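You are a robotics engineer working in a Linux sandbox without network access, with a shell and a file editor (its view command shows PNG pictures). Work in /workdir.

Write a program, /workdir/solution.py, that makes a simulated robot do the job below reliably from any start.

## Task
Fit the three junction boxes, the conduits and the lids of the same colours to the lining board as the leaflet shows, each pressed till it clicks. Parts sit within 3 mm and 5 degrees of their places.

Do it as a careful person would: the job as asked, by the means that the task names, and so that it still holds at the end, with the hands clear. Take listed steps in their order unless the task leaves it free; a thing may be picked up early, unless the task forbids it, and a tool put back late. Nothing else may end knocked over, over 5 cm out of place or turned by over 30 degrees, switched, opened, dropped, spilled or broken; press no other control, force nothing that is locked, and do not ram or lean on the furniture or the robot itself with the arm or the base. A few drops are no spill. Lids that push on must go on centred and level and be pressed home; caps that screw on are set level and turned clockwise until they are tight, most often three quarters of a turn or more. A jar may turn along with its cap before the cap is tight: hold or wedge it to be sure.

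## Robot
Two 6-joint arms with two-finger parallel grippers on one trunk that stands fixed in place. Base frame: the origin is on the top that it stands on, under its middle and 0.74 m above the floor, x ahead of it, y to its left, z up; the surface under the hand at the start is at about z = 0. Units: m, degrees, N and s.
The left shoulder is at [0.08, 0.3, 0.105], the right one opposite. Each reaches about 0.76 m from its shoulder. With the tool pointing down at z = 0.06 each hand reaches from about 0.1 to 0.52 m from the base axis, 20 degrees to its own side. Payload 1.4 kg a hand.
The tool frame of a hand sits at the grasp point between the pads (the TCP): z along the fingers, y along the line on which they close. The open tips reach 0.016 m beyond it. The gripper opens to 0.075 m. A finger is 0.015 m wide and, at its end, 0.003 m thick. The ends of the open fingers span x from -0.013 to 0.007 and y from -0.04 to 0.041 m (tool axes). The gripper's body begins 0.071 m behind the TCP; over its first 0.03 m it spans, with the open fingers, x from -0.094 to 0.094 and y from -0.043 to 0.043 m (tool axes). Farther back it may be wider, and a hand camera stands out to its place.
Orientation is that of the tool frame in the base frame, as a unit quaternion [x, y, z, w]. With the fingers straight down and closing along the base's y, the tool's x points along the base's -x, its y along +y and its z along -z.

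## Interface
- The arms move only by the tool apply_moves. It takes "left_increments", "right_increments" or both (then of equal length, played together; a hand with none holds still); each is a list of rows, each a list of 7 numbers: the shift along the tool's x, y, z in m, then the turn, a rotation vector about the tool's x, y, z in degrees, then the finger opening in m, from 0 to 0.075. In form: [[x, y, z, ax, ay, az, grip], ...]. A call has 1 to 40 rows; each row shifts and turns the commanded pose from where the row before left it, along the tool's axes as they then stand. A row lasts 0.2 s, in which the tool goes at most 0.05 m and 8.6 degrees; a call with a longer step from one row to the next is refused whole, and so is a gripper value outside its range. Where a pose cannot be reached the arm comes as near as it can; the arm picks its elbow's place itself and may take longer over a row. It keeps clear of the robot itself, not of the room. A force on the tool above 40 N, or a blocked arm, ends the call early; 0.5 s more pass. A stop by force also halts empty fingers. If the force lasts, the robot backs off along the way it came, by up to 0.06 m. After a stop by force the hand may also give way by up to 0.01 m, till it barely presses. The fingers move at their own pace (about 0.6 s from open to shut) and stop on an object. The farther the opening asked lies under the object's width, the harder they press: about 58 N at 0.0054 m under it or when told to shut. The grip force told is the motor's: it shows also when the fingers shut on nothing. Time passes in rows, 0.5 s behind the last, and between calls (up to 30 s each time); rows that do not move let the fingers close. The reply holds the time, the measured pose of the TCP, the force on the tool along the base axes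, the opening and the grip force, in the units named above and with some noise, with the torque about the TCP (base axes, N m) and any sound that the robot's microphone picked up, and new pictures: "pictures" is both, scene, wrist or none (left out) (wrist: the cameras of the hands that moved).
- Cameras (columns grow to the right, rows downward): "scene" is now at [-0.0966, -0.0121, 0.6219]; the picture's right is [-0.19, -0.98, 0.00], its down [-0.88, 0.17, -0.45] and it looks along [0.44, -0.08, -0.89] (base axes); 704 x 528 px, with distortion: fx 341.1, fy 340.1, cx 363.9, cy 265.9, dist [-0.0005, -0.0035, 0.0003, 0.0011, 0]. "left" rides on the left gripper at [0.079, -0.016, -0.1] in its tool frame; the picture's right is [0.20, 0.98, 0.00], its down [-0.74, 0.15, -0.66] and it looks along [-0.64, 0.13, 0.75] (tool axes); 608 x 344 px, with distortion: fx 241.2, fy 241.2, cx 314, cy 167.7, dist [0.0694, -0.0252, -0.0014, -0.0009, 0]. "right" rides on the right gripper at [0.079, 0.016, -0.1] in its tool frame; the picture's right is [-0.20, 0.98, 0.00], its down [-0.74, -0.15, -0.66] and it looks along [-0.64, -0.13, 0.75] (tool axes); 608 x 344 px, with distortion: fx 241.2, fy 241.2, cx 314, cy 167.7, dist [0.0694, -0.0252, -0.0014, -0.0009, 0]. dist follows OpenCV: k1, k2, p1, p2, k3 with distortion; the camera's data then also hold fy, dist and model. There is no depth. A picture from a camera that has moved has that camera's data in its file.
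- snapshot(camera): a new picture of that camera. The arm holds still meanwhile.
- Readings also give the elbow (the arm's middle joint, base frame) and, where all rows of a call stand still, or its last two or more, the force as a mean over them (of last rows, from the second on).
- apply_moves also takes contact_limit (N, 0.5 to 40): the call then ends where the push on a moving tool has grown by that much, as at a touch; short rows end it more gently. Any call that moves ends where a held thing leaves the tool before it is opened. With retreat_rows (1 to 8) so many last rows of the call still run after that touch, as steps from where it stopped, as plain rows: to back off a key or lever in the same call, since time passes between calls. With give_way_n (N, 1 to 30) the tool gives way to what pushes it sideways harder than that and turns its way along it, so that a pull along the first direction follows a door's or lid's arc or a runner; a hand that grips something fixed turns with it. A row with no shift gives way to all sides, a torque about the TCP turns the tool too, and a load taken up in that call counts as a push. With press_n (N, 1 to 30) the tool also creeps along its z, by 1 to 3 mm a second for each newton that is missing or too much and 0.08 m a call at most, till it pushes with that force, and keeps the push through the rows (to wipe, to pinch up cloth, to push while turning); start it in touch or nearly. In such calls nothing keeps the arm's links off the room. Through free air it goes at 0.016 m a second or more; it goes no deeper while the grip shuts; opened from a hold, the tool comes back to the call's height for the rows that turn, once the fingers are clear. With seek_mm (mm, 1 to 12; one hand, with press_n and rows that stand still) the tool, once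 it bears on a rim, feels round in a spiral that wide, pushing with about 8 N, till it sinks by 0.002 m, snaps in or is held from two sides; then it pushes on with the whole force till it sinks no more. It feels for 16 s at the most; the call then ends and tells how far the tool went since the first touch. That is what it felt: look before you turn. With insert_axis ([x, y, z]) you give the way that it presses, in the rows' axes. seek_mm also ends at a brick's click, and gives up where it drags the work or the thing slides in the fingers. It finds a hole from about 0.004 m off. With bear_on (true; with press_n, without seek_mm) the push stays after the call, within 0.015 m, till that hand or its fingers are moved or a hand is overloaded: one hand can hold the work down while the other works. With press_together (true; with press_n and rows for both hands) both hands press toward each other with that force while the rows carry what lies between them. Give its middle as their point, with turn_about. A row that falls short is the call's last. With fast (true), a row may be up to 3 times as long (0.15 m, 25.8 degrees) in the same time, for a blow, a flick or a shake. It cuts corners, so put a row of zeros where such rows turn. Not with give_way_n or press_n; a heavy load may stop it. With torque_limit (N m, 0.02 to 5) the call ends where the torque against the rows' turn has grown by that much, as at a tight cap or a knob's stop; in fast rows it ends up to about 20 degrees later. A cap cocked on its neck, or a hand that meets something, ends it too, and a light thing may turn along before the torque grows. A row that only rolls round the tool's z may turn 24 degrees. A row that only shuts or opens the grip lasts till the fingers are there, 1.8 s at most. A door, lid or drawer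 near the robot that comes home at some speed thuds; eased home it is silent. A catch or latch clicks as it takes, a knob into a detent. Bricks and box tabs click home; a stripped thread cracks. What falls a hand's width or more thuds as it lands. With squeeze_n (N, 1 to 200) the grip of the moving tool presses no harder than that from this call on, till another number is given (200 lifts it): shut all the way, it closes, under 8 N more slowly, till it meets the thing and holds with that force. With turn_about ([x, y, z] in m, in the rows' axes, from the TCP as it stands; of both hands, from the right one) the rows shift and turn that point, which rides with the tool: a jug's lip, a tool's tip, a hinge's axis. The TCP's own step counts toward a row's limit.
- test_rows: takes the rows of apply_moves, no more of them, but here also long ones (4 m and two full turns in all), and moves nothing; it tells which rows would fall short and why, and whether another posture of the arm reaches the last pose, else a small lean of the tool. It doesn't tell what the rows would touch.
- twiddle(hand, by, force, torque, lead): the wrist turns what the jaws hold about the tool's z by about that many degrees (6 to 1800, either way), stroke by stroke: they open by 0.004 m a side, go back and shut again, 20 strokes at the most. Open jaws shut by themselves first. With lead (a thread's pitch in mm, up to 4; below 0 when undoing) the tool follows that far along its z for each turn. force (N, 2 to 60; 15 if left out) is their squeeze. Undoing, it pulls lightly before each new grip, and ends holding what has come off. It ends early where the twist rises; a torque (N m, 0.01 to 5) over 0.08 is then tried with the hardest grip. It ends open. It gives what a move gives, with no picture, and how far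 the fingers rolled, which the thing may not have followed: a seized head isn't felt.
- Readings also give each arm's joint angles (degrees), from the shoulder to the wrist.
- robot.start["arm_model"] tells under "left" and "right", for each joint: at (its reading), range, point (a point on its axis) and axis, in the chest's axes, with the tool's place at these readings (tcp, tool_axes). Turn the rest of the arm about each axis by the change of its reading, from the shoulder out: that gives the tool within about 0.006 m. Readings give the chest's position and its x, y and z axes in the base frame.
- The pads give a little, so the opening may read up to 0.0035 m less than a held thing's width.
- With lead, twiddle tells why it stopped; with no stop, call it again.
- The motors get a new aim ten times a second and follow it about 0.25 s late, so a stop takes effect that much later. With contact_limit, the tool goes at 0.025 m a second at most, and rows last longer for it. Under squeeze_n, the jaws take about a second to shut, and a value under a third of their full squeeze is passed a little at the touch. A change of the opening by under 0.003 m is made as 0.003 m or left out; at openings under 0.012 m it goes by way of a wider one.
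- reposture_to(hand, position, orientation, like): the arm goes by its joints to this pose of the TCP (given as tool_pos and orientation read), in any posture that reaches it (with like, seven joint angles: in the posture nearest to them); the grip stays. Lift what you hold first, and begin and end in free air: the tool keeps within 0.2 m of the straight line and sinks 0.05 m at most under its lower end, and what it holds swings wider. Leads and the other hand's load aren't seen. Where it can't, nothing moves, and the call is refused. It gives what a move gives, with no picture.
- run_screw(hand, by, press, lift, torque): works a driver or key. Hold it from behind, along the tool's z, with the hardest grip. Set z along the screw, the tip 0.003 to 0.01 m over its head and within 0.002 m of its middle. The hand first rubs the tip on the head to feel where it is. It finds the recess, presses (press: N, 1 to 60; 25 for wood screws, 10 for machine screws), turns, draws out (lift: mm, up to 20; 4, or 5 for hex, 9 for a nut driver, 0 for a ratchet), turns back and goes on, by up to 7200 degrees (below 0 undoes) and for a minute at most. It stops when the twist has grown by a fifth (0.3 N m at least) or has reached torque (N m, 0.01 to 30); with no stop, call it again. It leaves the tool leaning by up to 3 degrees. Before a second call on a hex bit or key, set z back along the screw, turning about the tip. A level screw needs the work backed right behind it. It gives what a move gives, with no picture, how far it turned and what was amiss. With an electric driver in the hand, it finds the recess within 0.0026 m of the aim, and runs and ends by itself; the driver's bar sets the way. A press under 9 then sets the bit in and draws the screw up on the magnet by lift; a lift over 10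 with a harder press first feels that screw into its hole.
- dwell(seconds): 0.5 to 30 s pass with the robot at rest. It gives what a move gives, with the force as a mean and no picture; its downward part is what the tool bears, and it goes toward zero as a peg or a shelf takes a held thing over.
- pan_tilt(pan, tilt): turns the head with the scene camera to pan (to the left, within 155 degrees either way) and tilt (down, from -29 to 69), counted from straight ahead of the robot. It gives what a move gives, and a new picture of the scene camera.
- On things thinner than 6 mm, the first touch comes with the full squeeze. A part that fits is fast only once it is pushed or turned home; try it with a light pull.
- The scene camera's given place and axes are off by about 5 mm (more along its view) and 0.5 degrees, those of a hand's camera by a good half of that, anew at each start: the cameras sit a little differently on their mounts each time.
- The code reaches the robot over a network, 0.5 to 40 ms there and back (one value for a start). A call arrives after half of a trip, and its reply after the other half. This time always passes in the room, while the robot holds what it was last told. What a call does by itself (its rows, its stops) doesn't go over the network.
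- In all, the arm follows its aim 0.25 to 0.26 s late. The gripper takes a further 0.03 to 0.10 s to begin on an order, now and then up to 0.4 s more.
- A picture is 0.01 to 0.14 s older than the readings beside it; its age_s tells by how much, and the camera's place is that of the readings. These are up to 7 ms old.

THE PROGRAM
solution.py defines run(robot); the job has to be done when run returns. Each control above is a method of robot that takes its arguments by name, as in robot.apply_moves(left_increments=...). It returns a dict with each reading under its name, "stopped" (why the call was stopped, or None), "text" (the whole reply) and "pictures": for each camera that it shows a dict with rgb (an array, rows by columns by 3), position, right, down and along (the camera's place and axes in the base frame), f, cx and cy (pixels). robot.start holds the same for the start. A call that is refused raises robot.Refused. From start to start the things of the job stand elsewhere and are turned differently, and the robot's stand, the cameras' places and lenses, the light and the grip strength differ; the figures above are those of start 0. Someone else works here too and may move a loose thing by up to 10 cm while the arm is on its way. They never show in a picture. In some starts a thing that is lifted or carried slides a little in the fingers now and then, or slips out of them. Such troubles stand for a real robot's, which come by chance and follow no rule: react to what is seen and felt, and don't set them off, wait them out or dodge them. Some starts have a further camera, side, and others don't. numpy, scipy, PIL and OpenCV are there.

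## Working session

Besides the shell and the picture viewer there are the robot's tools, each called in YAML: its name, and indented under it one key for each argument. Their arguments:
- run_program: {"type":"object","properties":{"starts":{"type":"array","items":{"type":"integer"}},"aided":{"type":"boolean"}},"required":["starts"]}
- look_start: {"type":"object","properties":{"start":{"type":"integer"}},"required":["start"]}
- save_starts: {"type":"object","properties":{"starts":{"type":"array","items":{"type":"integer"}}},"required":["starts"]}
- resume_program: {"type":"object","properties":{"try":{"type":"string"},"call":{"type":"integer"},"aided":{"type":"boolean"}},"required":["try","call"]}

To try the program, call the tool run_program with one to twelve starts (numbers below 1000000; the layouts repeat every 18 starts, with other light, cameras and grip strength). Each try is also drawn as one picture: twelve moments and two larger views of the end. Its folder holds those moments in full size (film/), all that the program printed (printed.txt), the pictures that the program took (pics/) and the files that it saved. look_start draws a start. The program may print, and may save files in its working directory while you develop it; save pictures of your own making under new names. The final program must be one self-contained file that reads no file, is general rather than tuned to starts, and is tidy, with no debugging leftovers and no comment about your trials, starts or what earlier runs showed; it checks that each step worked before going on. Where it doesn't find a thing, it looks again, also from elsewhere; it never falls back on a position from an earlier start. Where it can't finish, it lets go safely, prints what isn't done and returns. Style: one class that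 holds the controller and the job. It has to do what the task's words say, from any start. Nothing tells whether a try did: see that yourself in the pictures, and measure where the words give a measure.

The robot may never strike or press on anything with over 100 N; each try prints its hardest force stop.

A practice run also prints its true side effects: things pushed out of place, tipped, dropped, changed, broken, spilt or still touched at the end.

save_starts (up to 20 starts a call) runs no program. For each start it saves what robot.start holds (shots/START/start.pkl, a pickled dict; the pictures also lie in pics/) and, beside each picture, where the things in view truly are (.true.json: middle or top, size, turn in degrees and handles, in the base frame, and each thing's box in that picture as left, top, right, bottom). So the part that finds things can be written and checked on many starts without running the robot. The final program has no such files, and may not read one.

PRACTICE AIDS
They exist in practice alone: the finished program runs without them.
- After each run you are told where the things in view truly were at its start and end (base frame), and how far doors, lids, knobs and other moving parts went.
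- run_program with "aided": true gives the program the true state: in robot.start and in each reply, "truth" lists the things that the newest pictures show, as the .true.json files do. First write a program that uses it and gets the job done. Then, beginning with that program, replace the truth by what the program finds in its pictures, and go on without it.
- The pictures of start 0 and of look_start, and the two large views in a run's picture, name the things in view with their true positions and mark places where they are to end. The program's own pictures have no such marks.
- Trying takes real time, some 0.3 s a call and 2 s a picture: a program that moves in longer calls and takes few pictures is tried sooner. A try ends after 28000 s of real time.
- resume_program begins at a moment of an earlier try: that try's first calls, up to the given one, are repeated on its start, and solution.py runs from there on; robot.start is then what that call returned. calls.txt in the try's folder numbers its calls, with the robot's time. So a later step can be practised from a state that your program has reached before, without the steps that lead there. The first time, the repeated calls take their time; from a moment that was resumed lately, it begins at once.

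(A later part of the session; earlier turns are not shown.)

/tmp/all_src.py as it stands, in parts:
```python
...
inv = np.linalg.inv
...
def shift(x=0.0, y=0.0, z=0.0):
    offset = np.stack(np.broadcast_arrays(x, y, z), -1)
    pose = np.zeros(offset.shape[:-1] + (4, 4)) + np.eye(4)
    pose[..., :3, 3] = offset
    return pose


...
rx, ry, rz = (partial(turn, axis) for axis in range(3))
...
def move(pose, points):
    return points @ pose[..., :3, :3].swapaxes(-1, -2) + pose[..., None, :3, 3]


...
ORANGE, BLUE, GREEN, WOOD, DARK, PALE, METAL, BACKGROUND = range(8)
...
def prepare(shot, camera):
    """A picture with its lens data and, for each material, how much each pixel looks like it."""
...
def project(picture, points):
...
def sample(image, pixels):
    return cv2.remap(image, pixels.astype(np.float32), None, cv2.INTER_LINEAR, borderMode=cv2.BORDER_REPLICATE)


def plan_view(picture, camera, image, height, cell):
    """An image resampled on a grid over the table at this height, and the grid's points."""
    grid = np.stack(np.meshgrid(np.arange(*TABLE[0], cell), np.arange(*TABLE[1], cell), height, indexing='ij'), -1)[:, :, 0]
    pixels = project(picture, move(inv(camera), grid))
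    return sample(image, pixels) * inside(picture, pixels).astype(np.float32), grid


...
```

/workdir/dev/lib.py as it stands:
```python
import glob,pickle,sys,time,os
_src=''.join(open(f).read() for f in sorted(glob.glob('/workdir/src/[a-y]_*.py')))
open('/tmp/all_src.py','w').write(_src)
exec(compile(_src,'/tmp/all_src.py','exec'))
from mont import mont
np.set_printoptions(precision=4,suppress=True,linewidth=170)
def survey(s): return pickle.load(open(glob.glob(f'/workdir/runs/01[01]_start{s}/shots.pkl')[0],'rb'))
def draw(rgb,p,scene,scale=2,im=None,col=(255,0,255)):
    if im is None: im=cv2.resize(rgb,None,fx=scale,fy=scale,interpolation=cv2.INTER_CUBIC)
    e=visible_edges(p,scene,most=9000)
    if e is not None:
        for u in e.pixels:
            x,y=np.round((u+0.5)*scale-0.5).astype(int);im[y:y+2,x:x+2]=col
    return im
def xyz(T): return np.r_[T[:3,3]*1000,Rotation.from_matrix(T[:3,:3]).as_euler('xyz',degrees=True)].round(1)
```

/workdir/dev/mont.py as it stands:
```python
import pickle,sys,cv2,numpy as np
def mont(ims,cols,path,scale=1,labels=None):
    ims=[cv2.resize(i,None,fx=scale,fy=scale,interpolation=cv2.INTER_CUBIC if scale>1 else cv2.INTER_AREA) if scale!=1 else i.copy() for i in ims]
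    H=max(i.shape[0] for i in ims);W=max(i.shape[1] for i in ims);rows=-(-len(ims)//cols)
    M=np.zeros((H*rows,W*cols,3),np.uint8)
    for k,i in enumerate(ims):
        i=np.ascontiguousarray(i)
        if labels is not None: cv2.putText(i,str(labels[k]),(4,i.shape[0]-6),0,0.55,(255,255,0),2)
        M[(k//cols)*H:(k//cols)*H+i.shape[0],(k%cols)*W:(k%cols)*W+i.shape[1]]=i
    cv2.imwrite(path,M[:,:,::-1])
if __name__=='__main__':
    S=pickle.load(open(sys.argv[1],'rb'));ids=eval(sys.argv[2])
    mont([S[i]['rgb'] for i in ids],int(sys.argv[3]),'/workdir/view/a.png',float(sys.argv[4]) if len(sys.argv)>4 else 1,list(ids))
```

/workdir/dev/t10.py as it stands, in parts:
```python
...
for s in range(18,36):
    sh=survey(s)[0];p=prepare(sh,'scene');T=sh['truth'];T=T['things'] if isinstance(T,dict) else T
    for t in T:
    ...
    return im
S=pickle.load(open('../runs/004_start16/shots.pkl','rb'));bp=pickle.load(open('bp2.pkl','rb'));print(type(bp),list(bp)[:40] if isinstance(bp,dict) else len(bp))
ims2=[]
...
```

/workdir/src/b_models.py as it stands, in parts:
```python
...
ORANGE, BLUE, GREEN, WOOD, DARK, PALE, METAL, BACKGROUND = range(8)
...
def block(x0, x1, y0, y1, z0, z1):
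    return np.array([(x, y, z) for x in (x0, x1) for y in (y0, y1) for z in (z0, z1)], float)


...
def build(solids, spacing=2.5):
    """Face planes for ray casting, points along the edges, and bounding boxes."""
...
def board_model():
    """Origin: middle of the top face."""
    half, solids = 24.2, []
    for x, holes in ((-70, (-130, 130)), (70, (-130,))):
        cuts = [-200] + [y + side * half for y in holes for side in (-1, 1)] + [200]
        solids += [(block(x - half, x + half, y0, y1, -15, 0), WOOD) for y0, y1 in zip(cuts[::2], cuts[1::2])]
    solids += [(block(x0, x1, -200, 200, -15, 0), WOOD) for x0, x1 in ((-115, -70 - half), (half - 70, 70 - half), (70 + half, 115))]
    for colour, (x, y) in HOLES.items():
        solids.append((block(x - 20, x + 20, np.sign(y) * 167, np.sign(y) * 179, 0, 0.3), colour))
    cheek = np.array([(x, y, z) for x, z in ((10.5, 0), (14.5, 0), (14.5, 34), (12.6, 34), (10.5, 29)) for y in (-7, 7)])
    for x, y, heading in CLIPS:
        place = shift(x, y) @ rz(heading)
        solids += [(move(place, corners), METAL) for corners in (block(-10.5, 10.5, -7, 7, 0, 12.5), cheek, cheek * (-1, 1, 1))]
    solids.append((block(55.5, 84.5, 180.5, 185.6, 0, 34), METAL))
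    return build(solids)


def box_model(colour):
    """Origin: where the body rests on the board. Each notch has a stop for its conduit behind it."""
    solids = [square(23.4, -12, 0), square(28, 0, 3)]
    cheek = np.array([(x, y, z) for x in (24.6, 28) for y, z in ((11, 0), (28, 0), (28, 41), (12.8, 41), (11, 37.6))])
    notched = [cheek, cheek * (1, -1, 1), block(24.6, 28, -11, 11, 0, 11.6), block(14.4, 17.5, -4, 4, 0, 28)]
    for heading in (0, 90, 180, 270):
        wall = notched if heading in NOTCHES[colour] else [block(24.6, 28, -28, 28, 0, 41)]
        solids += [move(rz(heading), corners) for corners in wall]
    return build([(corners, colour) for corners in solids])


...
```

View /workdir/view/a.png

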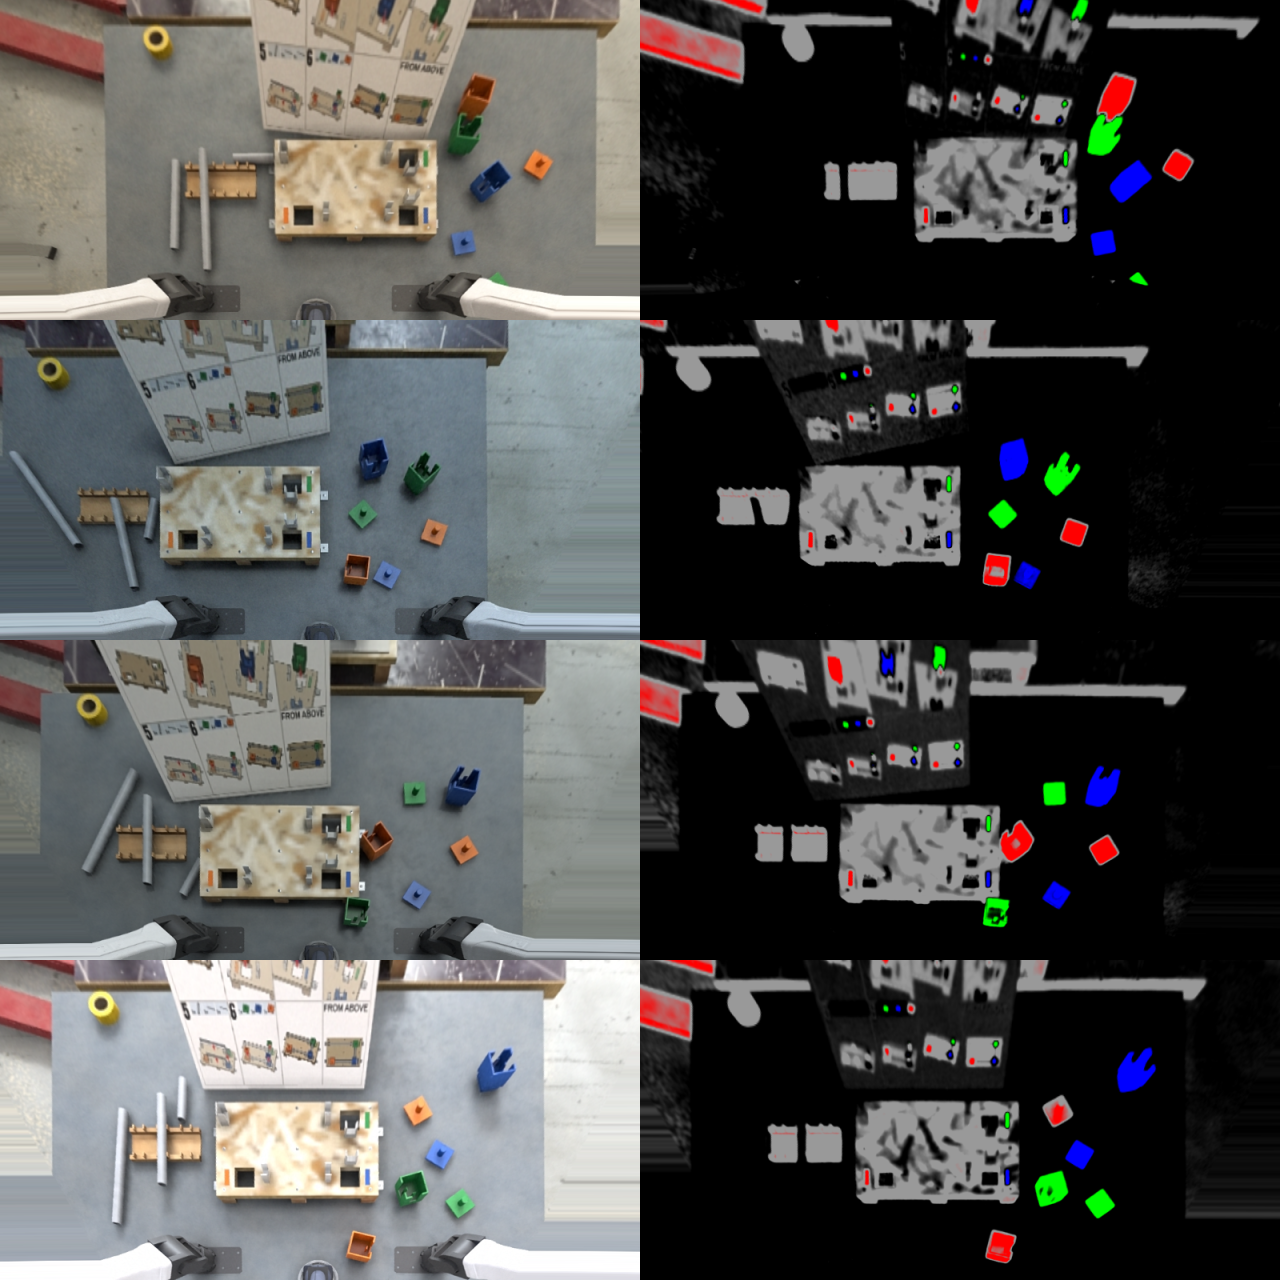

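```bash
cd /workdir/dev; cat >> lib.py <<'E'
import json
def truth(s):
    out={}
    for f in glob.glob(f'/workdir/shots/{s%18}/pics/*.true.json'):
        for t in json.load(open(f))['things']: out[(t['name'],tuple(t['centre']))]=t
    if s>=18 and s<36:
        for sh in survey(s):
            T=sh['truth'];T=T['things'] if isinstance(T,dict) else T
            for t in T or []:
                if not any(k[0]==t['name'] and np.allclose(k[1],t['centre'],atol=0.005) for k in out): out[(t['name'],tuple(t['centre']))]=t
    return list(out.values())
E
sed -i "s/T=sh\['truth'\];T=T\['things'\] if isinstance(T,dict) else T/T=truth(s)/" t10.py; OMP_NUM_THREADS=1 python3 t10.py
```

```text
[0.42, 0.193, 0.265]
[-92.0782  49.9042 265.2339 211.6697] -0.05037560313940048
<class 'tuple'> 2Traceback (most recent call last):
  File "/workdir/dev/t10.py", line 30, in <module>
    p=prepare(S[i],'left');ims2.append(top(p,inv(bp[i]),S[i]['rgb'],z,(-0.12,0.12),(0.18,0.46),0.0005))
                                                 ~~^^^
IndexError: tuple index out of range
```

```bash
cd /workdir/dev; python3 -c "
import pickle;bp=pickle.load(open('bp2.pkl','rb'));print([type(b) for b in bp],[list(b)[:50] for b in bp if isinstance(b,dict)])"; sed -i "s/bp=pickle.load(open('bp2.pkl','rb'));print(type(bp),list(bp)\[:40\] if isinstance(bp,dict) else len(bp))/bp=pickle.load(open('bp2.pkl','rb'))[1]/" t10.py; OMP_NUM_THREADS=1 python3 t10.py
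```

```text
[<class 'dict'>, <class 'dict'>] [['hx', 'hy', 't', 'ox', 'oy', 'hole', 'ly', 'lw', 'll', 'cy', 'cx', 'ce', 'cw', 'ci', 'ct', 'ch', 'cf', 'cs', 'cl', 'ew', 'eh', 'z'], [0, 24, 25, 26, 27, 29, 30, 31, 32, 33, 34, 35, 1, 2, 3, 4, 5, 6, 7, 8, 9, 10, 11, 13, 15, 16, 17, 21]]
[0.42, 0.193, 0.265]
[-92.0782  49.9042 265.2339 211.6697] -0.05037560313940048
```

View /workdir/view/a.png

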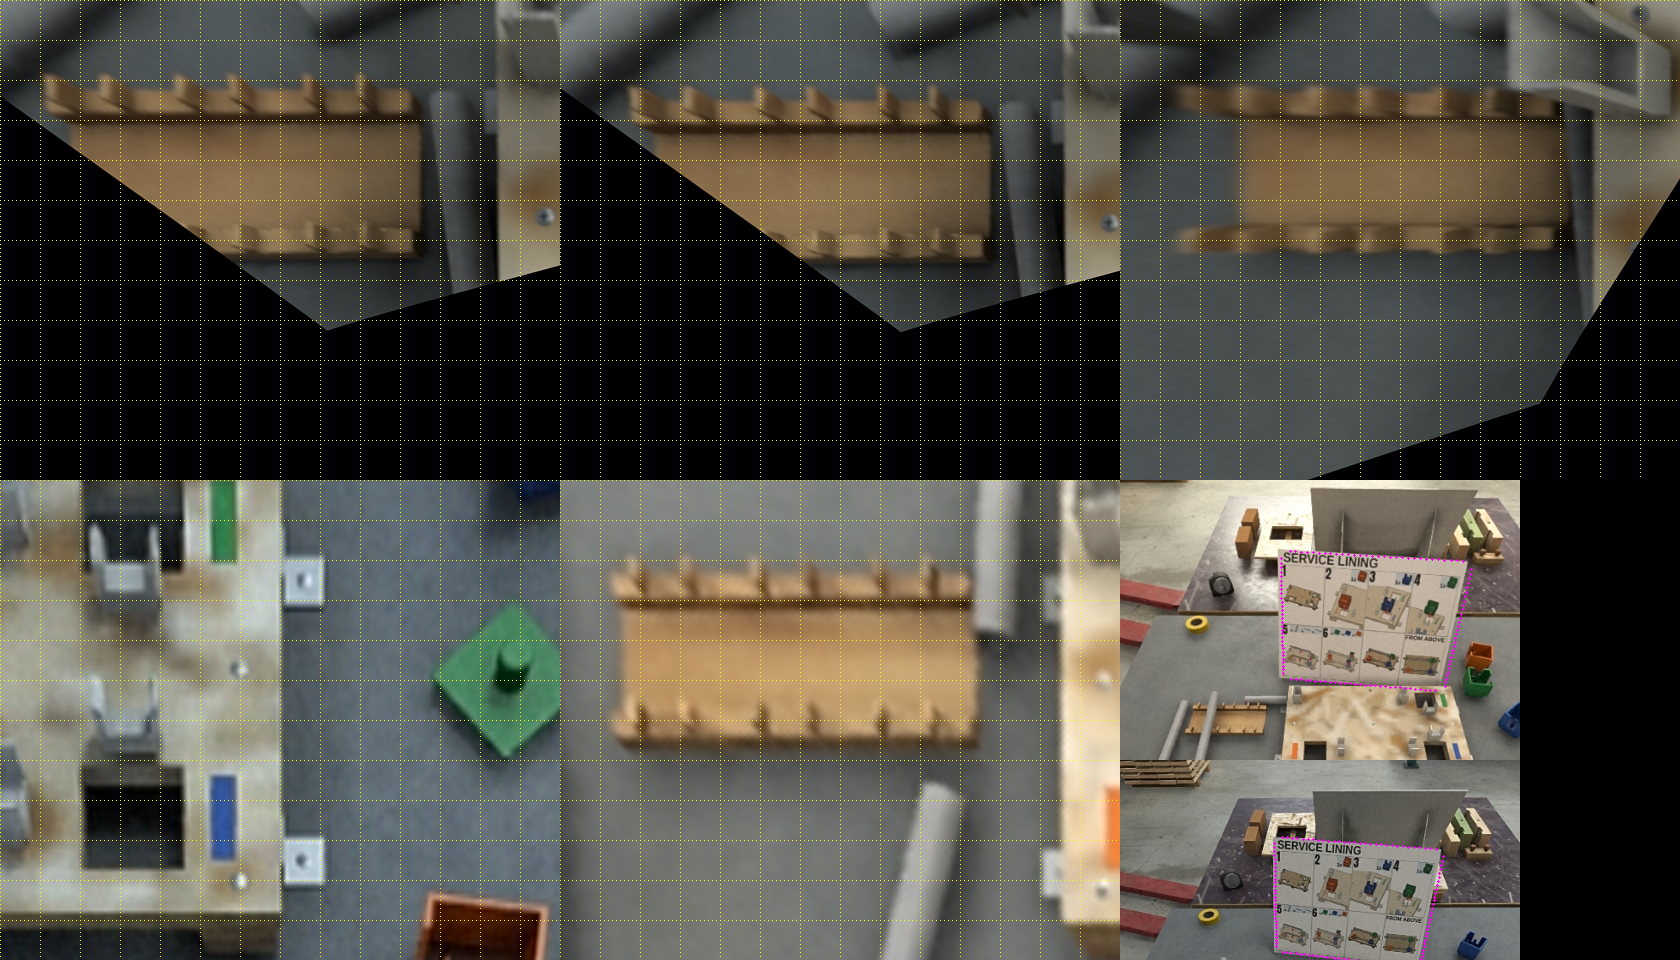

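```bash
cd /workdir/dev; cat > t11.py <<'E'
from lib import *
res=pickle.load(open('boards.pkl','rb'));acc=[];acc2=[]
for s in range(18,36):
    sh=survey(s)[0];p=prepare(sh,'scene')
    for t in truth(s):
        if t['name']=='leaflet':
            T=inv(res[s][1])@shift(*t['centre'][:2])@rz(t['yaw']+90)
            X,Y=np.meshgrid(np.arange(0.14,-0.16,-0.001),np.arange(0.26,-0.26,-0.001),indexing='ij');uv=project(p,move(T,np.stack([X,Y,0*X+0.06],-1)))
            acc.append(np.stack([sample(p.looks[WOOD]*.6+p.looks[k],uv) for k in(ORANGE,GREEN,BLUE)],-1))
            S,Y=np.meshgrid(np.arange(1.02,-0.02,-1/300),np.arange(0.22,-0.22,-0.001),indexing='ij')
im=(np.mean(acc,0).clip(0,1)*255).astype(np.uint8);im[::20,::4]=(255,255,0);im[::4,::20]=(255,255,0)
cv2.imwrite('/workdir/view/a.png',cv2.resize(im,None,fx=2,fy=2)[...,::-1])
E
OMP_NUM_THREADS=1 python3 t11.py
```

```text
(no output)
```

View /workdir/view/a.png

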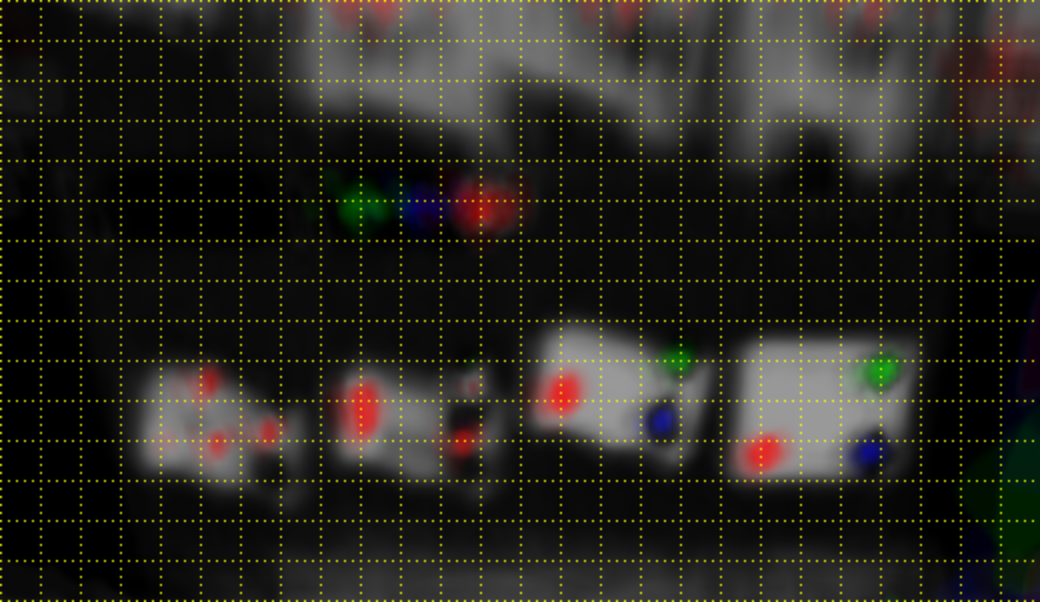

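```bash
cd /workdir/src; cat > /tmp/p.py <<'E'
s=open('b_models.py').read()
s=s.replace('''def box_model(colour):''','''def rack_model():
    solids = [block(-40, 40, -88, 88, 0, 3)]
    for x in (-34, 34):
        solids.append(block(x - 6, x + 6, -88, 88, 0, 12))
        solids += [block(x - 6, x + 6, y - 2.5, y + 2.5, 12, 23) for slot in (-56, 4, 66) for y in (slot - 13, slot + 13)]
    return build([(corners, WOOD) for corners in solids])


def leaflet_model():
    """The sheet leans back; it is cut into strips so that its bounding boxes hug it."""
    steps = np.linspace(0, 1, 13)
    strips = [np.array([(x, y, 265 * t) for t in pair for x in (142 * t - 92, 96) for y in (-211, 211)]) for pair in zip(steps, steps[1:])]
    return build([(corners, PALE) for corners in strips], 8)


def box_model(colour):''')
s=s.replace('''    solids.append((block(55.5, 84.5, 180.5, 185.6, 0, 34), METAL))
''','''    solids.append((block(55.5, 84.5, 180.5, 185.6, 0, 34), METAL))
    solids += [(block(x - 12, x + 12, 200 * side, 222 * side, -40, -37), METAL) for x in (-70, 70) for side in (-1, 1)]
''')
open('b_models.py','w').write(s)
E
python3 /tmp/p.py; cd ../dev; cat > t12.py <<'E'
from lib import *
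res=pickle.load(open('boards.pkl','rb'));ims=[]
for s in(21,22,23,24,25,28,30,31,32,34,35,26):
    sh=survey(s)[2];p=prepare(sh,'scene');p0=prepare(survey(s)[0],'scene');C=p.given@inv(p0.given)@res[s][1]
    L=(np.clip(p.light-3,0,2.55)*100).astype(np.uint8);d=(p.light-3-cv2.medianBlur(L,41)/100).astype(np.float32)
    W=(np.clip(p.warmth+0.5,0,1)*255).astype(np.uint8);w=(p.warmth+0.5-cv2.medianBlur(W,41)/255).astype(np.float32)
    v,g=plan_view(p,C,d,0.015,0.002);v2,_=plan_view(p,C,cv2.GaussianBlur(w,(0,0),1),0.015,0.002)
    j=int((res[s][0][1,3]+0.9)/0.002)
    ims.append(np.stack([(128+400*v)]*2+[128+400*v-0*v2],-1).clip(0,255).astype(np.uint8)[70:340,j-50:j+320][::-1,::-1])
mont(ims,4,'/workdir/view/a.png',1)
E
OMP_NUM_THREADS=1 python3 t12.py
```

```text
(no output)
```

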